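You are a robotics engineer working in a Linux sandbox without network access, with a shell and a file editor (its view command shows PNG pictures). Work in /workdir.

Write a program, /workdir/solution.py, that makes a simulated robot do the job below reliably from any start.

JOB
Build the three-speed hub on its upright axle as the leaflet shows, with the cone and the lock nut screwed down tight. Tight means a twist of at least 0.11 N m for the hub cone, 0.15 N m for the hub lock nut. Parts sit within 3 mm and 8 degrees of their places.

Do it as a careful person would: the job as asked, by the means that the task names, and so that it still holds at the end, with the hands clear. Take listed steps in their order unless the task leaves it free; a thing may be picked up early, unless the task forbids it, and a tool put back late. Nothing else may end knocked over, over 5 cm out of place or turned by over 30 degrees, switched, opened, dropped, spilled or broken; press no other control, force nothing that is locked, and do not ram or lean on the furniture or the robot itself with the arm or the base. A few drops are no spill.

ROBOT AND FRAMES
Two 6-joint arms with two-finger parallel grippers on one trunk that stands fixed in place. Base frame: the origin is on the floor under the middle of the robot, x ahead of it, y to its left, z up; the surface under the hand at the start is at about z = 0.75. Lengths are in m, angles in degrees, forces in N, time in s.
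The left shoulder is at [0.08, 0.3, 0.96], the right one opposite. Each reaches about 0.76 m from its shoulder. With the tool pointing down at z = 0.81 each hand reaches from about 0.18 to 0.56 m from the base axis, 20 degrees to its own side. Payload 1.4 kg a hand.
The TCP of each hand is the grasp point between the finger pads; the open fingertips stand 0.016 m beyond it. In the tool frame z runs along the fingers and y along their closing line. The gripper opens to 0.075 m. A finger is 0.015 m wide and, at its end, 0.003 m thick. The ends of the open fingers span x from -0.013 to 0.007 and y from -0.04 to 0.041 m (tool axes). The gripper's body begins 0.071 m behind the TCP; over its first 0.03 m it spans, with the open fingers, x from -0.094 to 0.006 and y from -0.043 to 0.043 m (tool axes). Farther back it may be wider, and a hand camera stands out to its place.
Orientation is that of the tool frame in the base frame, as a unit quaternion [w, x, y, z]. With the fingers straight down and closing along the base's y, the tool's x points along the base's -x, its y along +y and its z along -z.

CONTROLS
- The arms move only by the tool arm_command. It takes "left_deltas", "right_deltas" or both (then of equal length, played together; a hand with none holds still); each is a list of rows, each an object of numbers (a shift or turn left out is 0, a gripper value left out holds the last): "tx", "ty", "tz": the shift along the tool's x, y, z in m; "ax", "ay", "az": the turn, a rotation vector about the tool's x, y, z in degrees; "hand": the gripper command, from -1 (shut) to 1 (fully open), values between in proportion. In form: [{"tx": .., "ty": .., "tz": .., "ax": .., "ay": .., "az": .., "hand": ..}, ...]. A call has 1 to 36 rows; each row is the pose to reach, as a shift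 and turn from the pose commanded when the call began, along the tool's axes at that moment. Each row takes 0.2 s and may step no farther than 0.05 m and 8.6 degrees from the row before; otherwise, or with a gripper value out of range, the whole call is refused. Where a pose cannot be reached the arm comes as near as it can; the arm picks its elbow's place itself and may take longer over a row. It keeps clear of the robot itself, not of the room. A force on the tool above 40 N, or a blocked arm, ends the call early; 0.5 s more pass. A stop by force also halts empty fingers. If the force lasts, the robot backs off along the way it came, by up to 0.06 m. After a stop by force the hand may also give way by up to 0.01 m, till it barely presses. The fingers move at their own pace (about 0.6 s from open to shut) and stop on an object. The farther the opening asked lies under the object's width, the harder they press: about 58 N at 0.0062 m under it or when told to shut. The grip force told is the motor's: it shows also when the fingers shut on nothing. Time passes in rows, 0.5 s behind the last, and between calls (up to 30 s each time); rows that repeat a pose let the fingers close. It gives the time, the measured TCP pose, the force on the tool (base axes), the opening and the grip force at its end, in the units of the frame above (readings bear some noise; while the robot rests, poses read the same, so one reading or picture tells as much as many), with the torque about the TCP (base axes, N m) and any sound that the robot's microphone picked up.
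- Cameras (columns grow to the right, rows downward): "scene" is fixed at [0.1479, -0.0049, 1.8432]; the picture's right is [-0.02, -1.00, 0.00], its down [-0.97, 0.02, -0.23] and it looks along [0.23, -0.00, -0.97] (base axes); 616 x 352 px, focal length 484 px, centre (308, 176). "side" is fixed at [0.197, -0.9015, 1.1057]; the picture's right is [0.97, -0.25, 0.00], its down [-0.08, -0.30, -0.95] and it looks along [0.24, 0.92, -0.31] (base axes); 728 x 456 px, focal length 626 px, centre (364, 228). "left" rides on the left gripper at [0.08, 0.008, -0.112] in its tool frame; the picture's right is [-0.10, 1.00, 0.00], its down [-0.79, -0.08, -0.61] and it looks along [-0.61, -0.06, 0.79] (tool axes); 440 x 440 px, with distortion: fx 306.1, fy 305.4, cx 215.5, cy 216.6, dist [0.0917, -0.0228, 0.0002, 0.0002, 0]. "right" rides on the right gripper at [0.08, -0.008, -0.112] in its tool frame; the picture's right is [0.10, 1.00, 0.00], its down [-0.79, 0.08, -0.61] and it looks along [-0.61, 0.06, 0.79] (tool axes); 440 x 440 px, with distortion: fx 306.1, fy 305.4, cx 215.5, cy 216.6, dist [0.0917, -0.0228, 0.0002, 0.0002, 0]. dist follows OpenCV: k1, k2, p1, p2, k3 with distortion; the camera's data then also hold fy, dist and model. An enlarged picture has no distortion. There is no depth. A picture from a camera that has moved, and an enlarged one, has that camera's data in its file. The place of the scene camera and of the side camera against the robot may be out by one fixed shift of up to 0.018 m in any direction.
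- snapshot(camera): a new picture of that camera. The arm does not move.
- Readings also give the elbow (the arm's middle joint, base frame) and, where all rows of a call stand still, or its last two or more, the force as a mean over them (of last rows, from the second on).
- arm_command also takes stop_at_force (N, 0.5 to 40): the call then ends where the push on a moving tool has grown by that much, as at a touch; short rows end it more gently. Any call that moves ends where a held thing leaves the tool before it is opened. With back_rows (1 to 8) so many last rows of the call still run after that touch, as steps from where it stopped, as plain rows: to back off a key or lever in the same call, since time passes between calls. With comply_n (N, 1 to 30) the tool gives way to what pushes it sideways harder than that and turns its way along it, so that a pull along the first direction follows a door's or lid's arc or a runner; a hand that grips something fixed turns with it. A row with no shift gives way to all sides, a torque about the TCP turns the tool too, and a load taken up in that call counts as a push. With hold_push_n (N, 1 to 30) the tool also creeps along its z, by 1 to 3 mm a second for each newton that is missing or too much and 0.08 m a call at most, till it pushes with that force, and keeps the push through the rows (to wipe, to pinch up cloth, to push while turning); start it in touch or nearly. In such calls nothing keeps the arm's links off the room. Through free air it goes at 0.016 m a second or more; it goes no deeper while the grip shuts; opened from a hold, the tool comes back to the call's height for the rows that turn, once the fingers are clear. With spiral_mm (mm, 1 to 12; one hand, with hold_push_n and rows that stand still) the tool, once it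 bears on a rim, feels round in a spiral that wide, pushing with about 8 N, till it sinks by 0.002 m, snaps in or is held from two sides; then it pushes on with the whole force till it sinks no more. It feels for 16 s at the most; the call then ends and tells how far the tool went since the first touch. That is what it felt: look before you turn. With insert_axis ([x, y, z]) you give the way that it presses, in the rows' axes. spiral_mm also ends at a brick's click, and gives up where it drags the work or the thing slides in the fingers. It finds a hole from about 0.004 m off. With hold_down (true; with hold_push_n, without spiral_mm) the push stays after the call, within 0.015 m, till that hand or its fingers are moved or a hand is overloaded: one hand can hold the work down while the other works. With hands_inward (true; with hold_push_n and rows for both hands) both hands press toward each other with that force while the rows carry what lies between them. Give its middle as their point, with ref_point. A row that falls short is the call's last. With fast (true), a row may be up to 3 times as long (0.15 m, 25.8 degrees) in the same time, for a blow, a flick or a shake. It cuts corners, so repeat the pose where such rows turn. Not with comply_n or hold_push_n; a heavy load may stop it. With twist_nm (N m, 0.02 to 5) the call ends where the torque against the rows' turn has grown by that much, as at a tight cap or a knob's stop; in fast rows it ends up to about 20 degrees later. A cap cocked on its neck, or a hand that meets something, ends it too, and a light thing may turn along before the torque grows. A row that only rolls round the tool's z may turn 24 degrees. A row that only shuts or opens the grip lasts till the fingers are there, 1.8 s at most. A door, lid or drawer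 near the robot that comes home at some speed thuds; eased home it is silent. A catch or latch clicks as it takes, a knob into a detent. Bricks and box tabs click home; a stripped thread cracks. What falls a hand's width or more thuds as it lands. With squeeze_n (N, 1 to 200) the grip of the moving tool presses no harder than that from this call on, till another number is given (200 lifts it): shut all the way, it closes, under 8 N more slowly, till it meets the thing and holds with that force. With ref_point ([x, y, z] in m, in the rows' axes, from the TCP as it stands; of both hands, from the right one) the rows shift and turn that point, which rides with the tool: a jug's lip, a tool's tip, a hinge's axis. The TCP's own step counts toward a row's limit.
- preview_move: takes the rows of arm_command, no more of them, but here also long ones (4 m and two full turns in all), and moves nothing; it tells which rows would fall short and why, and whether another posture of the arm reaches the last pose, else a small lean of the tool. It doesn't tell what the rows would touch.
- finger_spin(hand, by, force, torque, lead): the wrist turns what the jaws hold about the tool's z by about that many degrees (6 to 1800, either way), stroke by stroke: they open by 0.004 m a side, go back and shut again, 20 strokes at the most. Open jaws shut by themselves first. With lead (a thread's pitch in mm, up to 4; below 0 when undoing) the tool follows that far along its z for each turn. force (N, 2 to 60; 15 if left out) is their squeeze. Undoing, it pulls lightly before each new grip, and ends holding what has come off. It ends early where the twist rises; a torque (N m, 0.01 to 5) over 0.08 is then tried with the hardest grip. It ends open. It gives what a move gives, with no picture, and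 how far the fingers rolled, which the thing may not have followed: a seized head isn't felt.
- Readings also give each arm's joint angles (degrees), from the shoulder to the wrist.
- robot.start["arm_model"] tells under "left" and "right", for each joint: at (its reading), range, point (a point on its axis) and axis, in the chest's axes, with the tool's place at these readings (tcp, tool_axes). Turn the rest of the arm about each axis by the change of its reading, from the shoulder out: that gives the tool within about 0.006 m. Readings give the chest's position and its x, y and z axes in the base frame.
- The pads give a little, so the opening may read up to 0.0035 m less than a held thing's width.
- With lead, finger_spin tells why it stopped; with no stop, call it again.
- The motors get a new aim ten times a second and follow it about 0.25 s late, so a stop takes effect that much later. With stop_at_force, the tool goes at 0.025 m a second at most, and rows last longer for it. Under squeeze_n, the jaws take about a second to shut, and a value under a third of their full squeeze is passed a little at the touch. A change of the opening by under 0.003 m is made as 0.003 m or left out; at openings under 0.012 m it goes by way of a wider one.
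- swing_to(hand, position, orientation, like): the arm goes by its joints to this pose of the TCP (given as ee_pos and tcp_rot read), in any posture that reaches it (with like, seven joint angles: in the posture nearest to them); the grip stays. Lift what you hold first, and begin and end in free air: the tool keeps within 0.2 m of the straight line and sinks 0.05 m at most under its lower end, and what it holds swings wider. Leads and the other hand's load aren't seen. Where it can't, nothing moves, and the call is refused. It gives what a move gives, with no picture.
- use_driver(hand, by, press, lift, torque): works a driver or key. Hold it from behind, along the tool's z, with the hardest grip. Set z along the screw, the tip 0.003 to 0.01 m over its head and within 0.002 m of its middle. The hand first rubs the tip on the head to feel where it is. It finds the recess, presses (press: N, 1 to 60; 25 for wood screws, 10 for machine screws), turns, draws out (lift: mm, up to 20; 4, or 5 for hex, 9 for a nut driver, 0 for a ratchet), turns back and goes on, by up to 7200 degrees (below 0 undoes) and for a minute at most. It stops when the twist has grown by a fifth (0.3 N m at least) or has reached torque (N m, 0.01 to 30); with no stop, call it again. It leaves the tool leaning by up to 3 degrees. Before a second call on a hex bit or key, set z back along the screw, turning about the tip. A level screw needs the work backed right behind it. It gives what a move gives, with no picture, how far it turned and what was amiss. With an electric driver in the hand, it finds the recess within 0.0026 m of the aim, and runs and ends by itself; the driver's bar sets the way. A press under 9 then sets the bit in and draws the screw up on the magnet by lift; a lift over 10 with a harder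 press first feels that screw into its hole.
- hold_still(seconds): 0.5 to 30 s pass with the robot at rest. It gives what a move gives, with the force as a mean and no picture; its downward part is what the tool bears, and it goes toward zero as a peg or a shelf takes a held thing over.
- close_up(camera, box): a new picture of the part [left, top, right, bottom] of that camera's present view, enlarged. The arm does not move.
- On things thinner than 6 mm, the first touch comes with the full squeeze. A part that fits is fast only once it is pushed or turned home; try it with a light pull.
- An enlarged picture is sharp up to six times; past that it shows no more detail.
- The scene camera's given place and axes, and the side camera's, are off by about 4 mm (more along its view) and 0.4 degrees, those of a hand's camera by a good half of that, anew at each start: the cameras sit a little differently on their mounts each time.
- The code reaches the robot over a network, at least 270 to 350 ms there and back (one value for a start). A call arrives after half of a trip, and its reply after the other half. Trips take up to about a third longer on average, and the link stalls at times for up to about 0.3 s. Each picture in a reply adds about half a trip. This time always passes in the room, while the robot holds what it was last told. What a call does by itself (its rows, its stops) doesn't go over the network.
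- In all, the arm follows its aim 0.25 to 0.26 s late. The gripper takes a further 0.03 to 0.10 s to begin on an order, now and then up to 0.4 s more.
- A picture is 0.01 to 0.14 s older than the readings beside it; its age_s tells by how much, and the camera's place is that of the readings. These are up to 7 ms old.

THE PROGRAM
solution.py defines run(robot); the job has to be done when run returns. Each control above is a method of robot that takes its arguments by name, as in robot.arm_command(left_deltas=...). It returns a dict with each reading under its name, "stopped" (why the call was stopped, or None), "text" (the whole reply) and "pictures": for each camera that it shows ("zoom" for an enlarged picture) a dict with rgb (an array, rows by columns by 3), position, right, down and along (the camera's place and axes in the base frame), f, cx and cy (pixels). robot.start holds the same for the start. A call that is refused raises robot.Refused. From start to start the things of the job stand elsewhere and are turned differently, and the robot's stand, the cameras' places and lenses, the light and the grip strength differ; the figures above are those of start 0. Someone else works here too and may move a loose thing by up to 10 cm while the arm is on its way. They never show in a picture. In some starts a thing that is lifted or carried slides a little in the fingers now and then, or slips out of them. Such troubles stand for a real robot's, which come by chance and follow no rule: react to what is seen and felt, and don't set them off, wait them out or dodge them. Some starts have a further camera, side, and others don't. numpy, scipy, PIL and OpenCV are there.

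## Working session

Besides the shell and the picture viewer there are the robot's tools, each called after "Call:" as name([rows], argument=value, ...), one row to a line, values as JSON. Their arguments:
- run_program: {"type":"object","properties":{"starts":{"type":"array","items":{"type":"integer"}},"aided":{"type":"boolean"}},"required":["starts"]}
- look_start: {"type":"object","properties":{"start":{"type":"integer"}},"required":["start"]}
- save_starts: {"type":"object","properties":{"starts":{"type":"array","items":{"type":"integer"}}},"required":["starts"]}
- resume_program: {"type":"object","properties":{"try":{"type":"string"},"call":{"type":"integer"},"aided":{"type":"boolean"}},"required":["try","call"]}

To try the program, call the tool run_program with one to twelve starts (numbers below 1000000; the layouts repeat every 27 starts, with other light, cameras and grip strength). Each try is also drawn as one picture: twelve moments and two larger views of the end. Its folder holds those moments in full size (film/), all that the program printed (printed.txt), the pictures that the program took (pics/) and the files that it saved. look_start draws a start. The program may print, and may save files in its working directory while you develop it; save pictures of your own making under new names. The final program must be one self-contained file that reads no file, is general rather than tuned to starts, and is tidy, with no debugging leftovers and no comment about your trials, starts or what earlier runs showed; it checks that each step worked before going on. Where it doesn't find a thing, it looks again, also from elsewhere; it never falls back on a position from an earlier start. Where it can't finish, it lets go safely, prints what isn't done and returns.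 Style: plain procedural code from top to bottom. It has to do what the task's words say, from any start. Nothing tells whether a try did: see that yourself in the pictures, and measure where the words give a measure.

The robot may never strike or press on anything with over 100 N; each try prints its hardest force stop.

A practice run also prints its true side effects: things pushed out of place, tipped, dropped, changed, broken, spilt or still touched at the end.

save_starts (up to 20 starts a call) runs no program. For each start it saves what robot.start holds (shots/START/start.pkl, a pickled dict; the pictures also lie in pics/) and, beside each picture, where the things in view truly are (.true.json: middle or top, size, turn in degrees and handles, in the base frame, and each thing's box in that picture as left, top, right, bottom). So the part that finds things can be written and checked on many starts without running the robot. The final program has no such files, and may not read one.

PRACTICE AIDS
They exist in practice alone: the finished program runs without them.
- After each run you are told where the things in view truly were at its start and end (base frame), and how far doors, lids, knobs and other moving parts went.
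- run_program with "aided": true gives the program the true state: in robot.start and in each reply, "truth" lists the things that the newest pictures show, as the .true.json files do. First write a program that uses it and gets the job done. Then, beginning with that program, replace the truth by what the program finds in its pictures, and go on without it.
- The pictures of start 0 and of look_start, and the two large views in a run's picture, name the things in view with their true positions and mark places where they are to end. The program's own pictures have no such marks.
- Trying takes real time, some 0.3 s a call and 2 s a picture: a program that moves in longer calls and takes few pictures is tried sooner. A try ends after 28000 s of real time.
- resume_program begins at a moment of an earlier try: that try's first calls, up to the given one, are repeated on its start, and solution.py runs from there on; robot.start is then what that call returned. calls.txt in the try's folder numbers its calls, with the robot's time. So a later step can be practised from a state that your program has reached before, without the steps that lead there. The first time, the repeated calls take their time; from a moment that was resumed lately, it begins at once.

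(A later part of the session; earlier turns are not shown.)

```bash
cd /workdir && cat src/i_handle.py
```

```text
# ---------------------------------------------------------------- taking a part and letting it go

def screens_near(job, point, *without):
    """The things round a point that may hide it, as (shape, pose); the stand comes last."""
    without += tuple(arm.held for arm in job.arms)
    things = [(part.kind.shape, part.pose) for part in job.parts if all(part is not other for other in without)]
    return [(shape, T) for shape, T in things if np.linalg.norm(T[:2, 3] - point[:2]) < 130] + [(STAND + AXLE, job.stand)]


def look_at_part(job, arm, part, reach):
    """Measures a lying part afresh with the arm's camera."""
    kind = part.kind
    middle = apply(part.pose, (kind.middle, 0, kind.height / 2))
    view = close_up(arm, middle, np.hypot(2 * kind.radius, kind.height) + 2 * reach + 8)
    spread, screens = lying_spread(kind, reach), screens_near(job, middle, part)
    seen, found = locate([view], kind.shape, part.pose, spread, reach, screens, tries=3)
    if reach > 5 and kind.period >= 60:
        turned, better = fit_lying(view, kind, seen, 2, screens)
        if better > max(found + 0.03, 0.5):
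            seen, found = turned, better
    note("look", arm, view, kind, seen, found, difference(seen, part.pose))
    if found < (0.3 if np.linalg.norm((seen - part.pose)[:2, 3]) < 5 else 0.42):
        raise Lost(part, "is not where it lay")
    part.pose = pose(seen[:3, 3], (0, 0, heading(seen[:, 0])))


def tilt_freedom(kind):
    """How freely a fit may tilt a held part. The spring's slanted end turns would fake a tilt."""
    return 0.003 if kind is SPRING else 1


def look_in_hand(job, arm):
    """Measures how the held part sits in the fingers, also where it has tipped between them. Returns how far it has moved."""
    kind, tool = arm.held.kind, tool_now(arm)
    middle = apply(tool @ arm.grip, (kind.middle, 0, kind.height / 2))
    view = close_up(arm, middle, np.hypot(2 * kind.radius, kind.height) + 18)
    spread, screens = (2, 2, 2, *[4 * tilt_freedom(kind)] * 2, 4 if kind.period else 0.01), screens_near(job, middle)
    seen, found = locate([view], kind.shape, view.tool @ arm.grip, spread, 5, screens, tries=4)
    if found < 0.45:
        pivot = inverse(arm.hold) @ pose((kind.grasp, 0, np.mean(kind.band)))
        for tilt in (-8, 8, -16, 16, -24, 24):
            grip = pose(pivot[:3, 3], (0, tilt, 0)) @ pose(-pivot[:3, 3]) @ arm.grip
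            tipped, better = locate([view], kind.shape, view.tool @ grip, spread, 8, screens)
            if better > max(found + 0.05, 0.45):
                seen, found = tipped, better
    change = difference(seen, view.tool @ arm.grip)
    note("hand", arm, view, kind, seen, found, change)
    if found < 0.27 or lean_of(arm.hold @ inverse(view.tool) @ seen) > 11:
        raise Trouble(f"the {kind.name} does not sit right in the fingers")
    arm.grip = inverse(view.tool) @ seen
    return change


def aim_past(arm, goal, change):
    """The aim after a change, but no farther past the goal than friction and load can ask: more would push on something."""
    aim = nudged(arm.aim, change)
    past = (aim - goal)[:3, 3]
    return pose(np.r_[past[:2] * min(0, 13 / max(np.hypot(*past[:2]), 1) - 1), max(0, -11 - past[2])]) @ aim


def steer(arm, goal, within, tries=3):
    """Brings the tool to a pose nearby, aiming past it as far as the joints' friction and the load ask."""
    for _ in range(tries):
        error = difference(goal, tool_now(arm))
        note("+", error[:3].round(1))
        turned = np.abs(error[3:]).max() > 0.6
        if np.hypot(*error[:2]) < within and abs(error[2]) < 1 and not turned:
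            break
        if not move(arm, aim_past(arm, goal, error * np.repeat((1, turned), 3)), step=4, settle=0):
            raise Trouble(f"the {arm.side} hand met something")
    note("steer", np.round(difference(goal, tool_now(arm)), 1))


def home_in(arm, goal, within, aside=4.5):
    """Brings the tool exactly to a pose nearby. It comes from above and from the left, so that friction and play repeat."""
    for _ in range(4):
        error = difference(goal, tool_now(arm))
        shares = (1 if np.abs(error[:3]).max() > 1.5 else 0.6, np.abs(error[3:]).max() > 0.6)
        aim = aim_past(arm, goal, error * np.repeat(shares, 3))
        way = [pose(left * toward(yaw_of(aim) + 90) + up * UP) @ aim
               for left, up in ((aside, 10), (aside, 10), (0.45 * aside, 8), (0, 6), (0, 4), (0, 2))]
        way = [T for T in way if reaches(arm, T, 0.5)] + [aim]
        if not follow(arm, between(arm, arm.aim, way[0], 12)[:-1] + way):
            raise Trouble(f"the {arm.side} hand met something")
        error = difference(goal, tool_now(arm))
        note("+", error[:3].round(1))
        if np.hypot(*error[:2]) < within and abs(error[2]) < max(1.3, within) and np.abs(error[3:]).max() < 0.9:
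            break
    note("steer", error.round(1))


def close_on(job, arm, part, hold, width):
    """Brings the fingers exactly round a lying part and shuts them; higher up, if they catch something wider below.

    Returns the hold that they have got.
    """
    opening = arm.opening
    for _ in range(3):
        for allowed in (1.3, 1.3, 2, 2, 2.5, 3.5):
            steer(arm, part.pose @ hold, 0.9)
            if np.abs(difference(part.pose @ hold, tool_now(arm))[:3]).max() > 2:
                home_in(arm, part.pose @ hold, 1.2, 0)
            look_at_part(job, arm, part, 3)
            off = np.abs(difference(part.pose @ hold, tool_now(arm))[:3]).max()
            if off < allowed:
                break
        if off > 3.5:
            raise Trouble(f"the fingers can't get round the {part.kind.name}")
        set_fingers(arm, 0)
        note("width", arm.width, arm.reply[arm.side + "_grasp_force"])
        excess = arm.width - width
        if (-7 if part.kind.proper else -4.5) < excess < 2.5:
            return hold
        set_fingers(arm, opening)
        if excess < 0:
            break
        hold = raised(hold, 1.2)
        move(arm, raised(arm.aim, 5), settle=0)
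    raise Lost(part, "was missed by the fingers")


def roomy_opening(job, part, way, T):
    """The opening with which the fingers come down to pose T: wider than they need, where there is room for that."""
    points = obstacles(job, way.arm, part, parking_pose(other_arm(job, way.arm)))
    for gap in (8, 6):
        opening = min(width_of(part.kind, way.grip) + 2 * gap, WIDEST)
        if min(clearance(job, raised(T, up), gripper_solids(opening), points, floor=False) for up in (0, 15, 40)) > gap:
            return opening
    return width_of(part.kind, way.grip) + 2 * way.gap


def take(job, part, way):
    """Picks a part up from the table."""
    arm, kind = way.arm, part.kind
    hold, width = hold_of(kind, way.grip, way.pitch, way.lowest), width_of(kind, way.grip)
    job.tried += [(arm.side, way.pitch), failure := failed_pick(arm, part.pose, way.pitch)]
    above = kind.height - kind.band[0] + 12
    make_room(job, arm, raised(part.pose @ hold, above))
    set_fingers(arm, roomy_opening(job, part, way, part.pose @ hold), squeeze_n=15 if way.lowest else 200)
    travel(job, arm, raised(part.pose @ hold, above))
    planned = part.pose
    look_at_part(job, arm, part, 15)
    turn = heading(part.pose[:, 0]) - heading(planned[:, 0])
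    if kind.period >= 60 and abs(wrap(turn, kind.period)) > 15:
        raise Trouble(f"the {kind.name} lies otherwise than thought")
    if kind.period:
        part.pose = part.pose @ spin(wrap(turn, kind.period) - turn)
    hover = raised(part.pose @ hold, above - 5)
    steer(arm, hover, 1.5, 2)
    if np.abs(difference(hover, tool_now(arm))[:3]).max() > 2.5:
        home_in(arm, hover, 1.5, 0)
    if not move(arm, raised(arm.aim, 6 - above), step=7, settle=0):
        raise Trouble(f"the fingers met something on their way to the {kind.name}")
    try:
        arm.hold = close_on(job, arm, part, hold, width)
    except Trouble:
        part.pose = planned
        raise
    arm.held, arm.grip, arm.bias = part, inverse(tool_now(arm)) @ part.pose, np.eye(4)
    arm.grip[1, 3] = inverse(hold)[1, 3]
    job.tried.remove(failure)
    for rise in (24, 14, 14):
        if held_height(arm) < 11 and not move(arm, raised(arm.aim, rise), step=8, settle=1):
            raise Trouble(f"the {kind.name} did not come up")
    look_in_hand(job, arm)


def held_pose(arm):
    return arm.bias @ tool_now(arm) @ arm.grip


def held_height(arm):
    return held_pose(arm)[2, 3] - TABLE


def ease(arm):
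    """Takes back what the tool is aimed below its place, so that it does not spring down when it comes free."""
    pressed = tool_now(arm)[2, 3] - arm.aim[2, 3]
    if pressed > 4:
        move(arm, raised(arm.aim, pressed - 2), settle=0)


def let_go(arm):
    """Opens the fingers a little and lifts them off the part."""
    ease(arm)
    part = arm.held
    part.pose, arm.held = held_pose(arm), None
    set_fingers(arm, arm.width + 1 + 2 * FINGER_GAP)
    move(arm, raised(tool_now(arm), part.kind.height - part.kind.band[0] + 12), step=8, settle=0)


def lower(arm, height, step, guided=0.0, press=12.0):
    """Lowers the held part to a height, kept on its line for the first guided millimetres. Tells whether it got there.

    Where the part catches, the tool is aimed past it by press millimetres at the most.
    """
    line = held_pose(arm)
    slack = press - max(0, tool_now(arm)[2, 3] - arm.aim[2, 3])
    while (left := held_height(arm) - height) > 0.7 and slack > 0:
        off = (line - held_pose(arm))[:3, 3]
        down = np.clip(left, 2, step if left > 15 else min(step, 5))
        if not move(arm, nudged(arm.aim, np.r_[0.7 * off[:2] * (off[2] < guided), -down, 0, 0, 0]), step=6, settle=0):
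            return False
        slack = min(press, slack - down + left - (held_height(arm) - height))
        note("+", np.r_[-(line - held_pose(arm))[:2, 3], held_height(arm), arm.reply[arm.side + "_force"][2]].round(1))
    note("lower", height)
    return left <= 0.7


def wiggle(arm, middle, radius, twist=0.0):
    """Draws the aim once round a small circle, twisting to and fro, so that a part that bears on a rim finds its way in."""
    angles = np.arange(0, 450, 45)
    sizes = np.minimum(np.minimum(np.arange(1, 11), np.arange(10, 0, -1)) / 2, 1)
    follow(arm, [nudged(middle, size * np.r_[radius * toward(angle), 0, 0, twist * np.sin(np.radians(2 * angle))])
                 for angle, size in zip(angles, sizes)] + [middle])


def work_down(arm, height, step, guided=0.0, near=0.0):
    """Lowers the held part to a height, or to within near of it, wiggling it where it catches. Tells whether it got there."""
    line, wiggles = held_pose(arm), 0
    while not lower(arm, height, step, guided) and held_height(arm) > height + near:
        caught = held_height(arm)
        while held_height(arm) > caught - 1.5:
            if wiggles == 4:
                return False
            wiggles += 1
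            back = np.clip((line - held_pose(arm))[:3, 3], -4, 4) * (1, 1, 0) * (guided > 0)
            keyed = arm.held.kind in (CLUTCH, CARRIER, PLANET, GEAR_RING, PLATE, PAWL)
            wiggle(arm, pose(back) @ arm.aim, 1.5 + 1.5 * wiggles, 1.5 * wiggles * keyed)
            note("wiggle", wiggles, (held_pose(arm) - line)[:2, 3], held_height(arm), arm.reply[arm.side + "_force"])
        guided = 0
    return True


def put_down(job, arm, at):
    """Sets the held part down on the table. One that has tipped in the fingers is let go when its rim touches."""
    part = arm.held
    arm.grip, arm.bias = inverse(arm.hold), np.eye(4)
    make_room(job, arm, raised(at, 25) @ arm.hold)
    travel(job, arm, raised(at, 25) @ arm.hold)
    lower(arm, -2, 6, press=7)
    if held_height(arm) > 6 + 0.4 * part.kind.radius:
        raise Trouble(f"the {part.kind.name} does not get down to the table")
    let_go(arm)
    part.pose = upright(part.pose, 0, part.pose)
    look_at_part(job, arm, part, 8)


def roll_over(arm, ahead):
    """Drags the loosely held part over its rim, which bears on the table, till the hand sinks as the part tilts."""
    set_fingers(arm, 0, squeeze_n=6)
    low = tool_now(arm)[2, 3] - 0.15 * arm.held.kind.width
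    for _ in range(9):
        height = tool_now(arm)[2, 3]
        if height <= low or not move(arm, pose(5 * ahead + UP * (height - 15 - arm.aim[2, 3])) @ arm.aim, settle=0):
            break
        note("+", tool_now(arm)[:3, 3].round(1))
    note("lower", low)


def lower_to_table(arm):
    """Lowers the held part, however it is tilted, till it bears on the table."""
    lower(arm, held_pose(arm)[2, 3] - apply(held_pose(arm), arm.held.kind.studs)[:, 2].min() - 6, 5, press=8)


def stand_up(job, part, way):
    """Turns a tipped part over by pitching the hand, rolls it the rest of the way on the table, and looks how it lies then."""
    arm = way.arm
    note("TURNOVER", part.kind.name, arm.side, way.pitch, way.grip, way.gap, way.end, way.roll, way.at[:2, 3], yaw_of(way.at))
    take(job, part, way)
    make_room(job, arm, way.at)
    travel(job, arm, raised(way.at, part.kind.radius + 15))
    lower_to_table(arm)
    if way.roll:
        roll_over(arm, way.roll * toward(yaw_of(way.at)))
    let_go(arm)
    job.parts = [other for other in job.parts if other is not part]
    search(job, way.at[:3, 3])


def tilt_up(job, part):
    """Turns the tipped shell toward upright by pitching the hand, lets it settle on the table, and looks how it lies then.

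    Held by its wall it may sag, so there it is pressed flat, loosely held, and the finger is drawn out of its bore.
    """
    way, kind = choose_tilting(job, part), part.kind
    arm = way.arm
    note("TURNOVER", kind.name, arm.side, way.pitch, way.grip, way.gap, way.end, way.at[:3, 3], yaw_of(way.at))
    take(job, part, way)
    move(arm, raised(arm.aim, 20), step=8, settle=0)
    make_room(job, arm, way.at)
    travel(job, arm, raised(way.at, 45))
    lower_to_table(arm)
    if way.flatten:
        set_fingers(arm, 0, squeeze_n=10)
        lower(arm, held_height(arm) + FLAT_HEIGHT - tool_now(arm)[2, 3], 5, press=50)
    note("peek", arm)
    ease(arm)
    part.pose, arm.held = held_pose(arm), None
    set_fingers(arm, WIDEST)
    if way.flatten:
        move(arm, pose(-25 * toward(heading((part.pose @ kind.shape[0]["frame"])[:, 2]))) @ arm.aim, step=8, settle=0)
    move(arm, raised(tool_now(arm), 50), step=8, settle=0)
    park(job, arm)
    job.parts = [other for other in job.parts if other is not part]
    search(job, apply(part.pose, kind.height / 2 * UP))


# ---------------------------------------------------------------- lining a part up, with the other hand's camera watching

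def find_post(job, arm):
    """The pose from which the arm watches the axle without being in the way."""
    target, points = apply(job.stand, (0, 0, 100)), np.r_[job.fixed_points, apply(job.stand, SHELL.studs)]
    options = [(abs(turn) / 12 + abs(pitch - 32) / 10 + abs(distance - 400) / 35, bearing(arm, target) + turn, pitch, distance)
< truncated lines 315-356 >
...et_pose(job, other, T @ inverse(part.pose) @ other.pose)
    part.pose = T


def measure(job, arm, base=None):
    """Sees the held part and what it goes onto (the axle, or the part base) with both cameras. Tells how clear it was."""
    watcher, kind = other_arm(job, arm), arm.held.kind
    focus = apply(tool_now(arm) @ arm.grip, (kind.middle, 0, kind.height / 2 - 6))
    field = max(2 * kind.radius + 18, kind.height + 32, 0 if base is None else 56)
    own, other = close_up(arm, focus, field), close_up(watcher, focus, field + 20)
    screens = screens_near(job, focus, base)[:-1]
    centred = job.stand if base is None else upright(job.stand, SEATS[base.kind.name], base.pose)

    def unpack(x):
        tool = pose(x[6:9]) @ own.tool
        return tool, nudged(tool @ arm.grip, x[:6]), centred if base is None else nudged(centred, x[12:])

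    def layout(x):
        tool, held, target = unpack(x)
        entries = []
        for view, eye in ((own, tool @ arm.mount), (other, pose(x[9:12]) @ watcher.bias @ other.eye)):
            back = inverse(eye)
            shapes = [(kind.shape, back @ held), (AXLE, back @ job.stand)]
            shapes += [] if base is None else [(base.kind.shape, back @ target)]
            covers = [(shape, back @ T) for shape, T in screens] + [view.hand]
            covers += [] if view is own else [(own.hand[0], back @ tool)]
            entries += [(view, shape, T, covers + shapes[:k] + shapes[k + 1:]) for k, (shape, T) in enumerate(shapes)]
        return entries

    spread = np.r_[0.6, 0.6, 0.6, [1.5 * tilt_freedom(kind)] * 2, 1.5 if kind.period else 0.01, 1.5, 1.5, 1.5, 0.4, 0.4, 0.4,
                   [] if base is None else (0.3, 0.3, 0.3, 0.2, 0.2, 2)]
    fit = fit_edges(layout, spread, np.r_[np.zeros(6), arm.bias[:3, 3], np.zeros(len(spread) - 9)])
    note("first", fit[0][6:9], np.array(fit[2]))
    x, _, found = refit_shifted(layout, spread, fit, 6, 6)
    tool, held, target = unpack(x)
    note("measure", layout(x), x, np.array(found))
    arm.bias, arm.grip = pose(x[6:9]), inverse(tool) @ held
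    if base is not None:
        set_pose(job, base, target)
    return found[0]


def line_up(job, arm, height, tolerance):
    """Brings the held part upright over its seat, its underside at a height. Each try is allowed a little more."""
    part, kind = arm.held, arm.held.kind
    base = fitted(job, GUIDES[kind.name])[0] if kind.name in GUIDES else part.base
    base = base if height < AXLE_TIP else None
    for slack in (1, 1, 1.3, 1.6, 2, 2.5, 3):
        if measure(job, arm, base) < 0.3:
            look_in_hand(job, arm)
        held, seat = held_pose(arm), job.stand if base is None else base.pose @ pose(base.kind.height * UP)
        seat = seat if part.base is None else part.base.pose @ part.seat
        error = difference(upright(seat, height, seat if kind in (PLATE, PAWL) else held), held)
        note("line up", error)
        centred = np.hypot(*error[:2]) < tolerance * slack
        if centred and abs(error[2]) < max(2, tolerance) and np.abs(error[3:]).max() < 1.2 * slack:
            return
        home_in(arm, inverse(arm.bias) @ nudged(held, error) @ inverse(arm.grip), 0.8 * tolerance * slack)
    raise Trouble(f"the {kind.name} can't be lined up")


def deepest(job, arm):
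    """How low the held part can be brought before the hand meets the axle or the hub. A pawl has to get between its stops."""
    kind, height = arm.held.kind, held_height(arm)
    points, solids = obstacles(job, arm), gripper_solids(kind.width + FINGER_GAP)
    tool = raised(arm.bias @ tool_now(arm), -height)
    least = min(0.3 if kind is PAWL else 2.0, clearance(job, raised(tool, height), solids, points) - 0.5)
    while height > SEATS[kind.name] and clearance(job, raised(tool, height - 1), solids, points) > least:
        height -= 1
    return max(height, SEATS[kind.name] + 4 * (kind is SMALL_CAGE))


def pass_gate(job, arm, gate, tolerance):
    """Gets the held part past a rim at the height gate.

    The ball ring tips in the fingers when pressed on a rim, so it is tried lightly and lined up anew before it is wiggled.
    """
    kind = arm.held.kind
    for attempt in range(5):
        line_up(job, arm, gate + 3.2, tolerance)
        line = held_pose(arm)
        height = max(gate - 5, deepest(job, arm))
        lightly = kind is BALL_RING and attempt < 3
        if lower(arm, height, 2.5, 4, 6 + attempt) if lightly else work_down(arm, height, 3, 4):
            beside = np.hypot(*(held_pose(arm) - line)[:2, 3]) > tolerance + 6
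            if not beside and (kind is not BALL_RING or np.abs(look_in_hand(job, arm)[3:5]).max() < 4):
                return
        move(arm, raised(arm.aim, max(0, tool_now(arm)[2, 3] - arm.aim[2, 3]) + gate + 10 - held_height(arm)), step=6, settle=0)
        look_in_hand(job, arm)
    raise Trouble(f"the {kind.name} does not go on")


def bring_home(job, arm, gates):
    """Takes the held part through its gates down to its seat, or as near to it as the hand can go."""
    kind = arm.held.kind
    for gate, tolerance in gates:
        if held_height(arm) > gate + 20:
            work_down(arm, gate + 7, 35, near=3)
        pass_gate(job, arm, gate, tolerance)
    if kind in (CONE, NUT):
        lower(arm, SEATS[kind.name], 7)
    else:
        work_down(arm, deepest(job, arm), 10, near=2)


def turn_by_planets(view, T):
    """How far the carrier has turned from pose T (camera frame), told by where the brass tops of its planets show."""
    tops = np.concatenate([apply(pin, np.c_[circle(4.2, corners=16), np.full(16, PLANET.height)]) for pin in PLANET_PINS])
    yellow = cv2.GaussianBlur(view.rgb[..., 1] * np.float32(np.exp(-view.arm.grey[1])) - view.rgb[..., 2], (0, 0), 4)
    return max(range(-60, 60), key=lambda turn: sample(yellow, to_pixels(view, apply(T @ spin(turn), tops))[None]).mean())


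def look_at_hub(job, arm, part, rise=2.0, twist=5.0):
    """Measures a part on the hub against the axle, searching within rise and twist. Returns the share of its edges found."""
    kind, other = part.kind, other_arm(job, arm)
    focus = apply(part.pose, (kind.middle, 0, kind.height / 2 + 8))
    view = close_up(arm, focus, max(2 * kind.radius, kind.height + 2 * rise) + 40)
    riders = [rider for rider in job.parts if rider.fitted and rider.base is part]
    screens = screens_near(job, focus, part, *riders)[:-1] + [(gripper_solids(other.width, 0.8), tool_now(other))]
    spread = np.r_[0.4, 0.4, 2, 1, 1, 4 if kind.period else 0.01, np.full(3, 0.4 if at_post(arm) else 1.5)]
    bias = arm.bias if at_post(arm) else np.eye(4)
    lowest = TABLE + SEATS[kind.name]
    guess = part.pose if perched(job, part) else upright(seat_of(job, part), max(part.pose[2, 3], lowest) - TABLE, part.pose)
    if kind is CARRIER and fitted(job, GEAR_RING):
        guess, twist = guess @ spin(turn_by_planets(view, inverse(bias @ view.eye) @ guess)), 5
        note("planets", heading(guess[:, 0]) % 120)

    def layout(x, start):
        back = inverse(pose(x[6:]) @ bias @ view.eye)
        shapes = [(kind.shape, back @ nudged(start, x[:6])), (AXLE, back @ job.stand)]
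        covers = [(shape, back @ T) for shape, T in screens] + [view.hand]
        covers += [(rider.kind.shape, shapes[0][1] @ inverse(part.pose) @ rider.pose) for rider in riders]
        return [(view, shape, T, covers + [shapes[1 - k]]) for k, (shape, T) in enumerate(shapes)]

    twist = min(twist, kind.period / 2)
    starts = [raised(guess, z) @ spin(turn) for z in np.arange(-(rise // 1.5), rise // 1.5 + 1) * 1.5
              for turn in np.arange(-(twist // 5), twist // 5 + 1) * 5 if guess[2, 3] + z > lowest - 1.6]
    starts = sorted(starts, key=lambda start: -edge_score(*layout(np.zeros(9), start)[0]))[:2]
    fits = [(start, *fit_edges(lambda x: layout(x, start), spread)) for start in starts]
    start, x, _, found = max(fits, key=lambda fit: fit[3][0])
    note("hub", layout(x, start), kind.name, np.r_[difference(nudged(start, x[:6]), job.stand)[:3], lean_of(nudged(start, x[:6])), heading(nudged(start, x[:6])[:, 0])], x[6:], np.array(found))
    if found[0] > 0.35:
        arm.bias = bias if at_post(arm) else pose(x[6:])
        set_pose(job, part, nudged(start, x[:6]))
    return found[0]


def look_for_perch(job, part):
    """Looks with both watching cameras for a part that has come to rest on the hub leaning or aside. Tells whether it has."""
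    kind, guess = part.kind, raised(job.stand, GATES[part.kind.name][-1][0])
    views = [close_up(arm, apply(guess, kind.height / 2 * UP), np.hypot(2 * kind.radius, kind.height) + 60) for arm in job.arms]
    screens, spread = screens_near(job, guess[:3, 3], part), np.array([12, 12, 12, 12, 12, 0.01])

    def layout(x):
        backs = [inverse(view.arm.bias @ view.eye) for view in views]
        return [(view, kind.shape, back @ nudged(guess, x), [(shape, back @ T) for shape, T in screens] + [view.hand])
                for view, back in zip(views, backs)]

    leans = [(0, 0)] + [(lean, angle) for lean in (10, 20, 30) for angle in range(0, 360, 30)]
    fits = [refit_shifted(layout, spread, (np.r_[0, 0, 0, lean * toward(angle)], None, [0, 0]), 0, 16) for lean, angle in leans]
    x, _, found = max(fits, key=lambda fit: min(fit[2]))
    note("measure", layout(x), x, np.array(found))
    if min(found) > 0.45:
        part.pose = nudged(guess, x)
    return min(found) > 0.45


# ---------------------------------------------------------------- turning things about the axle

def grip_pose(arm, part, yaw, pitch):
    """The tool's pose for a part on the axle: a little high, to stay off what is under it."""
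    return inverse(arm.bias) @ raised(footing(part), 1) @ hold_of(part.kind, yaw, pitch)


def grip_on_axle(arm, part, yaw, pitch, squeeze):
    """Shuts the fingers on a part that sits on the axle; higher up, if they catch something wider below it."""
    kind, opening, goal = part.kind, arm.opening, grip_pose(arm, part, yaw, pitch)
    width = width_of(kind, yaw - heading(part.pose[:, 0]))
    for _ in range(4):
        steer(arm, goal, 1.5)
        if abs(goal[2, 3] - tool_now(arm)[2, 3]) > 1.8:
            home_in(arm, goal, 1.5, 0)
        set_fingers(arm, 0, squeeze_n=squeeze)
        note("grip", arm.width, arm.reply[arm.side + "_grasp_force"], arm.reply[arm.side + "_ft_torque"])
        if -4.5 < arm.width - width < (1.2 if kind is NUT else 3):
            return
        goal = raised(goal, 1.5 if arm.width > width else -1)
        set_fingers(arm, opening)
    raise Trouble(f"the fingers missed the {kind.name}")


def swing(arm, part, pitch, first, last, lead=0.0, **options):
    """Swings the hand about the axle from one heading to another, sinking by lead for each turn clockwise."""
    offset = arm.aim[:3, 3] - grip_pose(arm, part, first, pitch)[:3, 3]
    yaws = np.linspace(first, last, int(np.ceil(abs(last - first) / 7.5)) + 1)
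    poses = [pose(offset * (0, 0, 1) + UP * lead * (yaw - first) / 360) @ grip_pose(arm, part, yaw, pitch) for yaw in yaws]
    return follow(arm, between(arm, arm.aim, poses[1], 20, 8)[:-1] + poses[1:], **options) if len(poses) > 1 else True


def straddle(job, way, part, yaw):
    """Brings the open fingers down on both sides of a part that sits on the axle."""
    arm, kind = way.arm, part.kind
    park(job, other_arm(job, arm))
    set_fingers(arm, width_of(kind, yaw - heading(part.pose[:, 0])) + 2 * (FINGER_GAP if kind in (PLANET, PAWL) else SWING_GAP))
    arm.bias = np.eye(4)
    above = min(kind.height - kind.band[0] + 8, 14)
    travel(job, arm, raised(grip_pose(arm, part, yaw, way.pitch), above))
    look_at_hub(job, arm, part)
    steer(arm, raised(grip_pose(arm, part, yaw, way.pitch), above - 4), 1.5, 2)
    move(arm, raised(arm.aim, 5 - above), step=5, settle=0)


def bear_down(arm, depth):
    """Aims the tool below its place, so that a part that has not yet taken its thread is not lifted off while it is turned."""
    move(arm, raised(arm.aim, min(0, tool_now(arm)[2, 3] - depth - arm.aim[2, 3])), settle=0)


def stroke(job, way, part, first, last, squeeze, lead=0.0, **options):
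    """Grips a part on the axle, turns it, and lets it go. Returns the turn, and whether a growing twist ended it."""
    arm, kind = way.arm, part.kind
    grip_on_axle(arm, part, first, way.pitch, squeeze)
    if lead and above_seat(part) > 5:
        bear_down(arm, 5)
    start = yaw_of(tool_now(arm))
    swing(arm, part, way.pitch, first, last, lead, **options)
    turned, stopped = wrap(yaw_of(tool_now(arm)) - start), "torque grew" in (arm.reply["stopped"] or "")
    note("stroke", turned, arm.reply[arm.side + "_ft_torque"], arm.reply[arm.side + "_force"], arm.width, difference(tool_now(arm), arm.aim), arm.reply["stopped"])
    set_fingers(arm, kind.width + 2 * SWING_GAP)
    set_pose(job, part, raised(part.pose, lead * turned / 360) @ spin(turned))
    return turned, stopped


def doorway(way, yaw):
    """The heading nearest to yaw along which the hand has reach to spare for coming to the hub and leaving it."""
    middle = (way.low + way.high) / 2
    return float(np.clip(yaw, middle - 25, middle + 25))


def leave_hub(job, way, part, yaw):
    swing(way.arm, part, way.pitch, yaw, doorway(way, yaw))
    move(way.arm, raised(way.arm.aim, 16), step=8, settle=0)
    park(job, way.arm)


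def turn_on_axle(job, part, angle):
    """Turns the carrier or the pawl plate by its rim."""
    way, goal = choose_swing(job, part), heading(part.pose[:, 0]) + angle
    middle = (way.low + way.high) / 2
    at = doorway(way, middle - angle / 2)
    straddle(job, way, part, at)
    for _ in range(8):
        left = wrap(goal - heading(part.pose[:, 0]))
        if abs(left) < 5:
            break
        half = np.clip(left, way.low - way.high, way.high - way.low) / 2
        swing(way.arm, part, way.pitch, at, middle - half)
        stroke(job, way, part, middle - half, middle + half, 15)
        at = middle + half
        look_at_hub(job, way.arm, part, 0, 10)
    leave_hub(job, way, part, at)


def screw_down(job, part):
    """Screws the cone or the nut down, stroke by stroke, until it withstands the twist in two strokes running."""
    way, kind = choose_swing(job, part), part.kind
    note("swing", way.arm.side, way.pitch, way.low, way.high)
    at, tight = doorway(way, way.high), 0
    straddle(job, way, part, at)
    for _ in range(int(10 * 360 / min(way.high - way.low - 30, 120)) + 4):
        first = way.high - ((way.high - heading(part.pose[:, 0])) % 60 if kind is NUT else 0)
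        swing(way.arm, part, way.pitch, at, first)
        turned, stopped = stroke(job, way, part, first, way.low, 32, LEAD, twist_nm=TWISTS[kind.name])
        at = first + turned
        look_at_hub(job, way.arm, part, 1.5, 30)
        tight = tight + 1 if stopped and (not tight or turned > -50) else int(stopped)
        if tight == 2:
            break
    leave_hub(job, way, part, at)
    if tight < 2:
        raise Trouble(f"the {kind.name} does not come tight")
```

```bash
cd /workdir && cat src/b_parts.py src/k_main.py
```

```text
# ---------------------------------------------------------------- the stand and the parts (origin: middle of the underside)

AXLE_TIP = 160.9
SUN_TOP = 92.3
LEAD = 1.0
STAND = ([slab(0, 4.8, oblong(35, 55))]
         + [slab(4.8, 6.05, circle(4.4, (27 * a, 47 * b))) for a in (1, -1) for b in (1, -1)]
         + [slab(4.8, 18.4, oblong(21.9, 25.9), edges="t"), slab(18.4, 25.2, 9, edges=""), slab(25.2, 27.8, 12.9)])
AXLE = [slab(27.8, 79.5, 7.75, edges="ts"), slab(79.5, SUN_TOP, 7.4, edges=""), slab(SUN_TOP, 94.9, 4.72, edges=""),
        slab(94.9, 127.2, 4.72), slab(127.2, AXLE_TIP - 1, 4.75, edges="s"), slab(AXLE_TIP - 1, AXLE_TIP, 3.8, edges="t")]
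STAND_POINTS = studs(STAND + AXLE + [slab(4, 4.8, oblong(35 - inset, 55 - inset)) for inset in (2.5, 5, 8)])
FINGER_RIM = np.array([(0, 13.8), (1, 14.2), (1.8, 14.9), (2.5, 14.2), (2.9, 13), (7.2, -12), (15, -31)])
PLANET_PINS = [spin(angle) @ pose((14.25, 0, 8)) for angle in (-30, 90, 210)]
PAWL_PINS = [spin(angle) @ pose((15.5, 0, 8), (0, 0, 90)) for angle in (0, 180)]


def finger_rims(width):
    """The outer rims of the two fingers as the hand's camera sees them, and their pose in the tool's frame."""
    line = np.r_[FINGER_RIM, FINGER_RIM[-2:0:-1]] + (width / 2, 0)
    return [slab(5.9, 6, line * (sign, 1), edges="t") for sign in (1, -1)], pose(turn=np.full(3, 120 / 3 ** 0.5))


def ball_cage(radius, bore):
    return [slab(0, 0.8, radius, bore), slab(0.8, 6.1, radius - 1, bore + 1, edges=""), slab(6.1, 6.9, radius, bore)]


def pins(places, radius, top):
    return [piece for T in places for piece in (slab(8, top - 0.8, circle(radius, T[:2, 3], 24)),
                                                slab(top - 0.8, top, circle(radius - 0.8, T[:2, 3], 24), edges="t"))]


def make_kind(name, colour, shape, period, width, band, grips=None, middle=0.0):
    """A kind of part. It looks the same every period degrees (0: round).

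    The fingers take it by its width, in a band of heights round the point (middle, 0); grips lists the headings
    that the hand may have against it.
    """
    points = studs(shape)
    return SimpleNamespace(name=name, colour=colour, shape=shape, period=period, width=width, band=band,
                           grips=range(0, 360, 10) if grips is None else grips, middle=middle, studs=points,
                           radius=np.linalg.norm(points[:, :2] - (middle, 0), axis=1).max(), height=points[:, 2].max(),
                           grasp=middle, aside=0.0, proper=None)


def tipped_kind(kind, tilt, side=0.0):
    """A kind as it may lie after a fall: tilted toward x, over its side at that heading. It is taken across its widest place."""
    frame = pose(turn=(0, tilt, 0)) @ spin(-side)
    points = apply(frame, kind.studs)
    low, high = points.min(0), points.max(0)
    widest = points[(points[:, 1] < low[1] + 0.5) | (points[:, 1] > high[1] - 0.5)]
    x, y, z = (widest.min(0) + widest.max(0)) / 2
    shape = [{**piece, "frame": pose((-x, -y, -low[2])) @ frame} for piece in kind.shape]
    period = kind.period if tilt == 180 else 180 if kind in REVERSIBLE and kind is not PAWL else 360
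    tipped = make_kind("tipped " + kind.name, kind.colour, shape, period, high[1] - low[1],
                       (max(0.4, z - low[2] - 4), z - low[2] + 4), None if tilt > 170 else (0, 180))
    tipped.proper = kind
    return tipped


def tipped_shell(tilt, rest, level, aside, width):
    """The shell as it may lie after a fall, with the tilt of its next rest on the way to upright.

    It is too wide for the fingers but at its neck and at the wall of its open end: that level of its axis, and so far aside.
    """
    tipped = tipped_kind(SHELL, tilt)
    tipped.grasp, _, z = apply(tipped.shape[0]["frame"], (0, 0, level))
    tipped.rest, tipped.aside, tipped.width, tipped.band = rest, aside, width, (z - 10, z - 2)
    return tipped


SPROCKET_OUTLINE = toothed(14, [(-0.37, 25.1), (-0.07, 31.2), (0.07, 31.2), (0.37, 25.1)])
PLANET_OUTLINE = toothed(14, [(-0.36, 5.83), (-0.14, 7.08), (0.14, 7.08), (0.36, 5.83)])
PAWL_OUTLINE = [4.03 * toward(angle)[:2] for angle in np.linspace(80, 280, 25)] + [(14.45, -1.42), (14.45, 1.42)]
CLUTCH_OUTLINE = [apply(spin(angle), corner)[:2] for angle in range(0, 360, 90)
                  for corner in [(17, -3.5, 0), (17, 3.5, 0)] + [12 * toward(a) for a in np.linspace(17, 73, 10)]]

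LARGE_CAGE = make_kind("large ball cage", "brass", ball_cage(12.87, 8.47), 0, 25.7, (1, 7))
DRIVER = make_kind("sprocket driver", "grey", [
    slab(0, 2.5, SPROCKET_OUTLINE, 8.27), slab(2.5, 6.05, 18.65, 8.27, edges="ts"), slab(6.05, 23.7, 16.24, 8.27, edges="s"),
    slab(23.7, 24.8, 15.65, 9.4, edges="t")], 360 / 14, 32.5, (15, 25))
BALL_RING = make_kind("brass ball ring", "brass", [
    slab(0.6, 2.6, 28, 16.4, edges="bs"), slab(2.6, 3.2, 27.4, 16.5, edges="t"), slab(3.2, 11.2, 24.8, 16.35, edges="ts"),
    slab(11.2, 11.8, 24.2, 16.35, edges="t")], 0, 49.6, (4.5, 12))
SPRING = make_kind("red spring", "red", [slab(0, 0.6, 10.5, 9.2, edges="b"), slab(0.6, 8.2, 10.8, 8.9, edges="s"),
                                         slab(8.2, 8.8, 10.5, 9.2, edges="t")], 0, 22, (1, 8.5))
CLUTCH = make_kind("sliding clutch", "grey", [slab(0, 7.8, CLUTCH_OUTLINE, 8.34)], 90, 34, (1, 8), range(0, 360, 90))
CARRIER = make_kind("planet carrier", "grey", [slab(0.6, 7.4, 20.5, 8.27), slab(7.4, 8, 19.9, 9.2, edges="t")]
                    + pins(PLANET_PINS, 2.2, 27.1), 120, 41, (1, 8))
PLANET = make_kind("planet gear", "brass", [slab(0, 12, PLANET_OUTLINE, 2.37)], 360 / 14, 13, (4, 12))
GEAR_RING = make_kind("gear ring", "grey", [slab(0, 41.9, 24.4, 22, edges="bs"), slab(30, 42.3, 22, 20.3, edges=""),
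                                            slab(41.9, 42.4, 23.9, 22, edges="t")], 0, 48.8, (30, 42))
PLATE = make_kind("pawl plate", "grey", [slab(0, 7.9, 20.5, 8.2, *[circle(2.42, T[:2, 3], 24) for T in PLANET_PINS]),
                                         slab(7.9, 15.6, 10.6, 8.2, edges="ts"), slab(15.6, 16, 10.2, 8.6, edges="t")]
                  + pins(PAWL_PINS, 1.82, 17), 360, 41, (1.5, 8))
PAWL = make_kind("blue pawl", "blue", [slab(0, 8.85, PAWL_OUTLINE, 2)], 360, 18.5, (3, 9), (0, 90, 180, 270), 5.2)
SHELL = make_kind("hub shell", "grey", [
    slab(0, 4.3, 27.8, 25, edges="bs"), slab(4.3, 6.55, 36), slab(6.55, 62.3, 27.8, edges="s"), slab(62.3, 64.6, 36),
    slab(64.6, 72.7, 27.9, edges="ts"), slab(72.7, 79.8, 19.05, 5.36, edges="ts"), slab(79.8, 83.2, 19.05, 11.46, edges="s"),
    slab(83.2, 84, 18.25, 12.26, edges="t")], 0, 38.1, (74.5, 84))
SMALL_CAGE = make_kind("small ball cage", "brass", ball_cage(10.88, 5.48), 0, 21.8, (1, 7))
CONE = make_kind("hub cone", "grey", [slab(0, 10.2, 12.2, 4.85), slab(10.2, 10.8, 11.6, 5.95, edges="t")],
                 0, 24.5, (3, 11))
SPACER = make_kind("green spacer", "green", [slab(0.5, 7.4, 10.03, 5.3), slab(7.4, 8.05, 9.5, 6.05, edges="t")],
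                   0, 20, (1, 8))
NUT = make_kind("lock nut", "grey", [slab(0, 8, circle(9.86, corners=6), 5.22)], 60, 17, (1.5, 8), range(0, 360, 60))
ORDER = [LARGE_CAGE, DRIVER, BALL_RING, SPRING, CLUTCH, CARRIER, PLANET, PLANET, PLANET, GEAR_RING, PLATE, PAWL, PAWL,
         SHELL, SMALL_CAGE, CONE, SPACER, NUT]
REVERSIBLE = [LARGE_CAGE, SPRING, CLUTCH, PLANET, PAWL, SMALL_CAGE, SPACER, NUT]
TIPPED = [tipped_kind(*rest) for rest in (
    (LARGE_CAGE, 90), (DRIVER, 180), (DRIVER, 122), (BALL_RING, 180), (SPRING, 90), (CLUTCH, 90, 45), (CARRIER, 180),
    (CARRIER, 120, 30), (PLANET, 90, 180 / 14), (GEAR_RING, 90), (PLATE, 90, 90), (PLATE, 174.5, 90), (PLATE, 174.5, 270),
    (PAWL, 90, 80), (SMALL_CAGE, 90), (CONE, 90), (SPACER, 90), (NUT, 90, 30))]
SHELL_ON_SIDE = tipped_shell(90, 0, 83, 0, 38.1)
TIPPED += [tipped_shell(180, 90, 0, 28.5, 15.5), tipped_shell(131, 90, 0, 28.5, 15.5), SHELL_ON_SIDE]
# ---------------------------------------------------------------- the steps of the job

def seat_held_part(job, arm, gates):
    """Lowers the held part onto the hub and lets it go there."""
    part = arm.held
    bring_home(job, arm, gates)
    let_go(arm)
    part.fitted = True
    if part.kind.name not in TWISTS:
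        part.pose = upright(seat_of(job, part), SEATS[part.kind.name], part.pose)


def fit_part(job, part, way):
    """Takes a part from the table to its seat."""
    kind, arm, watcher = part.kind, way.arm, other_arm(job, way.arm)
    note("WAY", kind.name, arm.side, way.pitch, way.grip, way.gap, way.yaw, way.cost)
    base, seat, yaw = free_pins(job, kind)[0], None, way.yaw
    if base is not None:
        watch(job, watcher)
        look_at_hub(job, watcher, base, 0, 10)
        turn = base_turn(job, kind, yaw, way.grip)[0]
        if abs(turn) > 12 and kind is PLATE:
            raise Trouble("the planet carrier has turned")
        if abs(turn) > 6 and kind is not PLATE:
            turn_on_axle(job, base, turn)
        turn, seat = base_turn(job, kind, yaw, way.grip)
        yaw -= turn
    part.base, part.seat, part.way = base, seat, SimpleNamespace(arm=arm, pitch=way.pitch, low=yaw, high=yaw)
    take(job, part, way)
    short = pose(-12 * toward(yaw) * (kind in (PLANET, PAWL)))
    travel(job, arm, short @ over_seat(job, kind, yaw, way.grip, GATES[kind.name][0][0] + 12) @ inverse(arm.grip))
    watch(job, watcher)
    look_in_hand(job, arm)
    seat_held_part(job, arm, GATES[kind.name])


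def move_away(job, part):
    """Takes a part from a tight place to a free spot of the table. Tells whether there was a way."""
    pick = choose_rescue(job, part) if job.tried.count("rescue") < 4 else None
    if pick:
        note("RESCUE", part.kind.name, pick.arm.side, pick.pitch, pick.grip, pick.gap, pick.lowest)
        job.tried.append("rescue")
        take(job, part, pick)
        set_aside(job, pick.arm)
        park(job, pick.arm)
    return pick is not None


def rescue(job):
    """Moves a part away from the stand that the growing hub would shut in. Tells whether it has moved one."""
    stuck = [part for part in job.parts if not part.fitted and hemmed_in(job, part)]
    if any(move_away(job, part) for part in stuck):
        return True
    if stuck and "second look" not in job.tried:
        job.tried.append("second look")
        raise Lost(stuck[0], "lies too near the stand")
    return False


def set_upright(job, part):
    """Stands a tipped part up, or first moves it to where there is room for that."""
    if part.kind.proper is SHELL:
        tilt_up(job, part)
    elif way := choose_turnover(job, part):
        stand_up(job, part, way)
    elif not move_away(job, part):
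        raise Lost(part, "lies where no hand can stand it up")


def fetch(job, kind):
    """Brings a part of this kind to the hub or, if no hand can do that well in one go, to a better place on the table."""
    if kind in missing(job) and not lying(job, kind) and job.tried.count("search") < 2:
        job.tried.append("search")
        search(job)
    if tipped := [part for part in job.parts if part.kind.proper]:
        return set_upright(job, tipped[0])
    if rescue(job):
        return
    wanted = ORDER.count(kind) - len(fitted(job, kind))
    parts, berths = sorted(lying(job, kind), key=lambda part: -part.score)[:wanted], {}
    if not parts:
        raise Trouble(f"no {kind.name} is to be seen")
    if any(distance_to(TRUNK[0], part.pose[None, :3, 3]) < 90 for part in parts):
        for arm in job.arms:
            park(job, arm)
    for gap in (FINGER_GAP, 2.5, 1.5):
        ways = [(way, part) for part in parts if (way := choose_way(job, part, part.pose, berths, gap))]
        way, nearest = min(ways, key=lambda option: option[0].cost, default=(None, None))
        cost = np.inf if way is None else way.cost - 2 * job.tried.count("relay")
        for part in parts if cost > awkward(kind) else ():
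            if relay := choose_relay(job, part, berths, gap, cost - 2.5):
                note("RELAY", kind.name, relay.arm.side, relay.pitch, relay.grip, gap, relay.at[:2, 3], cost)
                job.tried += ["relay", relay.spot]
                take(job, part, relay)
                put_down(job, relay.arm, relay.at)
                return park(job, relay.arm)
        if way is not None:
            return fit_part(job, nearest, way)
    raise Lost(parts[0], "lies where no hand can take it")


def find_on_hub(job, part):
    """Measures with both cameras how high a part sits on its axle or pin. Tells whether it is there at all."""
    arms = sorted(job.arms, key=at_post)
    for arm in arms:
        watch(job, arm)
    if part.kind in (PLANET, PAWL):
        look_at_hub(job, arms[-1], part.base, 0, 25)
    if max(look_at_hub(job, arm, part, rise, twist) for arm, rise, twist in zip(arms[::-1], (9, 3), (25, 5))) > 0.5:
        return True
    half = (GATES[part.kind.name][0][0] + 2 - SEATS[part.kind.name]) / 2
    for arm in arms:
        part.pose = upright(seat_of(job, part), SEATS[part.kind.name] + half, part.pose)
        if look_at_hub(job, arm, part, half + 1.5, 0 if part.kind.period < 60 else 15) > 0.5:
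            return True
    if part.kind is PAWL:
        part.pose = raised(part.pose, 1.5 - above_seat(part))
        return any(look_at_hub(job, arm, part, 1.5, 180) > 0.5 for arm in arms)
    return part.kind.name in GUIDES and look_for_perch(job, part)


def askew(job, part):
    """Tells whether a part is perched on the hub, or is a pawl that has swung out from between its stops."""
    turn = wrap(heading(part.pose[:, 0]) - heading(seat_of(job, part)[:, 0]))
    return perched(job, part) or part.kind is PAWL and abs(turn) > 12


def reseat(job, part):
    """Takes hold of a part that hangs above its seat and brings it down. One that sits askew or keeps hanging is taken off."""
    kind = part.kind
    if perched(job, part):
        way = choose_lift_off(job, part)
    else:
        way = part.way if kind in (PLANET, PAWL) else choose_swing(job, part, 0)
    arm, yaws = way.arm, wrap(heading(part.pose[:, 0]) + np.array(kind.grips))
    yaw = yaws[np.abs(wrap(yaws - (way.low + way.high) / 2)).argmin()]
    straddle(job, way, part, yaw)
    grip_on_axle(arm, part, yaw, way.pitch, 200)
    arm.held, arm.grip, part.fitted = part, inverse(arm.bias @ tool_now(arm)) @ part.pose, False
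    arm.hold = inverse(arm.grip) if way.pitch <= PITCHES[-1] else hold_of(kind, yaw - heading(part.pose[:, 0]), PITCHES[-1])
    job.tried.append("reseat")
    if askew(job, part) or job.tried.count("reseat") % 3 == 0:
        raise Trouble(f"the {kind.name} has to come off again")
    watch(job, other_arm(job, arm))
    seat_held_part(job, arm, [gate for gate in GATES[kind.name] if gate[0] < held_height(arm) + 3])


def secure(job, part):
    """Checks a part that has been put on the hub, and works it home if need be. Tells whether it is done."""
    if not find_on_hub(job, part):
        raise Lost(part, "is not on the hub")
    threaded = part.kind.name in TWISTS
    if threaded and above_seat(part) < 8:
        screw_down(job, part)
        if find_on_hub(job, part) and above_seat(part) < 1.2:
            return True
        raise Trouble(f"the {part.kind.name} is tight short of its seat")
    if above_seat(part) < 1.6 and not askew(job, part):
        return True
    note("HUNG", part.kind.name, above_seat(part))
    reseat(job, part)
    return False


def set_aside(job, arm):
    """Lifts the held part clear and sets it down on a free spot of the table."""
    part, hold = arm.held, arm.hold
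    rise = AXLE_TIP + 10 if over_hub(job, held_pose(arm)) else 20
    if held_height(arm) < rise:
        ease(arm)
        move(arm, raised(arm.aim, rise - held_height(arm) + 8), step=8)
    for spot in free_spots(job, part):
        at = pose((*spot, TABLE), (0, 0, bearing(arm, spot) - yaw_of(hold))) @ pose((-part.kind.middle, 0, 0))
        if best_grips(job, arm, part, at, pitch_of(hold), [round(yaw_of(hold)) % 360]):
            make_room(job, arm, raised(at, 25) @ hold)
            if plan_route(job, arm, arm.aim, raised(at, 25) @ hold):
                return put_down(job, arm, at)
    raise Trouble(f"there is no room to put the {part.kind.name} down")


def back_off(job, arm):
    """Moves the tool a little way up, outward or back, wherever that gives it more room."""
    solids, points = riding_solids(arm), obstacles(job, arm)
    for shift in ((0, 0, 30), (0, 50 * arm.outward, 10), (-40, 0, 10)):
        start = arm.aim
        gaps = [clearance(job, pose(np.multiply(shift, share)) @ start, solids, points) for share in np.linspace(0, 1, 6)]
        if reaches(arm, pose(shift) @ start, 1) and min(gaps) > min(gaps[0], 6) - 1.5:
            move(arm, pose(shift) @ start, step=8, settle=0)


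def free_hand(job, arm):
    """Empties a hand without dropping anything, and parks it."""
    if arm.held:
        set_aside(job, arm)
    elif arm.opening == 0 and arm.width > 3:
        ease(arm)
        set_fingers(arm, arm.width + 2 * FINGER_GAP)
    if arm.aim[2, 3] < TABLE + AXLE_TIP + 20 and reaches(arm, raised(arm.aim, 25), 1):
        move(arm, raised(arm.aim, 25), step=8, settle=0)
    park(job, arm)


def free_hands(job):
    """Frees both hands, the lower one first; one that is hemmed in backs off and waits for the other."""
    waiting = sorted(job.arms, key=lambda arm: arm.aim[2, 3])
    for _ in range(6):
        arm = waiting.pop(0)
        try:
            free_hand(job, arm)
        except Lost:
            raise
        except Trouble:
            back_off(job, arm)
            waiting.append(arm)
        if not waiting:
            return
    raise Trouble("the hands can't get clear")


def look_again(job, part):
    """Looks for a part that got lost: on the hub if it was lost over it, then on the table round there."""
    place = middle_of(part)
    if place[2] > TABLE + 25 and over_hub(job, part.pose, 100) and not part.kind.proper:
        seat = seat_of(job, part)
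        part.pose, part.fitted = upright(seat, SEATS[part.kind.name], seat), True
        job.parts.append(part)
        if find_on_hub(job, part):
            return
        job.parts.pop()
    search(job, place)
    search(job)


def build(job, kind):
    """Does one step of the leaflet, setting right what goes wrong on the way. Tells whether it got done."""
    before, job.tried = len(fitted(job, kind)), []
    lost, upset = None, False
    for _ in range(14):
        try:
            if upset:
                free_hands(job)
                upset = False
            if lost is not None:
                part, lost = lost, None
                look_again(job, part)
            if len(fitted(job, kind)) == before:
                fetch(job, kind)
            elif secure(job, part := next(part for part in fitted(job, kind) if not part.done)):
                part.done = True
                return True
        except Trouble as trouble:
            print(f"Trouble: {trouble}.")
            upset = True
            if isinstance(trouble, Lost):
                lost = trouble.part
                job.parts = [part for part in job.parts if part is not lost]
    return False


def survey(job):
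    """Learns the arms' errors, and finds the stand, the table's edges, the leaflet and the parts."""
    calibrate(job)
    for arm in job.arms:
        arm.lookouts = lookouts(arm)
    search(job, mapping=True)
    for arm in job.arms:
        arm.post = find_post(job, arm)
    note("MISSING", [kind.name for kind in missing(job)], len(job.parts), "STAND", job.stand[:2, 3])


def clear_hands(job):
    """Leaves both hands empty and parked. A part that can't be carried off is set down where it is."""
    for _ in range(3):
        try:
            return free_hands(job)
        except Exception as trouble:
            print(f"Trouble: {trouble}.")
        for arm in job.arms:
            if arm.held:
                with suppress(Trouble):
                    lower(arm, -3, 10)
                    let_go(arm)


def run(robot):
    cv2.setNumThreads(1)
    job = SimpleNamespace(arms=[make_arm(robot, side) for side in ("right", "left")], parts=[], stand=None, sightings=[],
                          tried=[], fixed_points=np.zeros((0, 3)), table=np.zeros((2, 2)), leaflet=(), walls=walls())
    steps = list(ORDER)
    try:
        survey(job)
        note("checkpoint", job, 0)
        while steps and build(job, steps[0]):
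            steps.pop(0)
            note("checkpoint", job, len(ORDER) - len(steps))
    except Exception as trouble:
        note("Error", __import__("traceback").format_exc()[-1200:])
        print(f"Trouble: {trouble}.")
    clear_hands(job)
    print("Not done: " + ", ".join(kind.name for kind in steps) + "." if steps else "The hub is built and screwed tight.")
```

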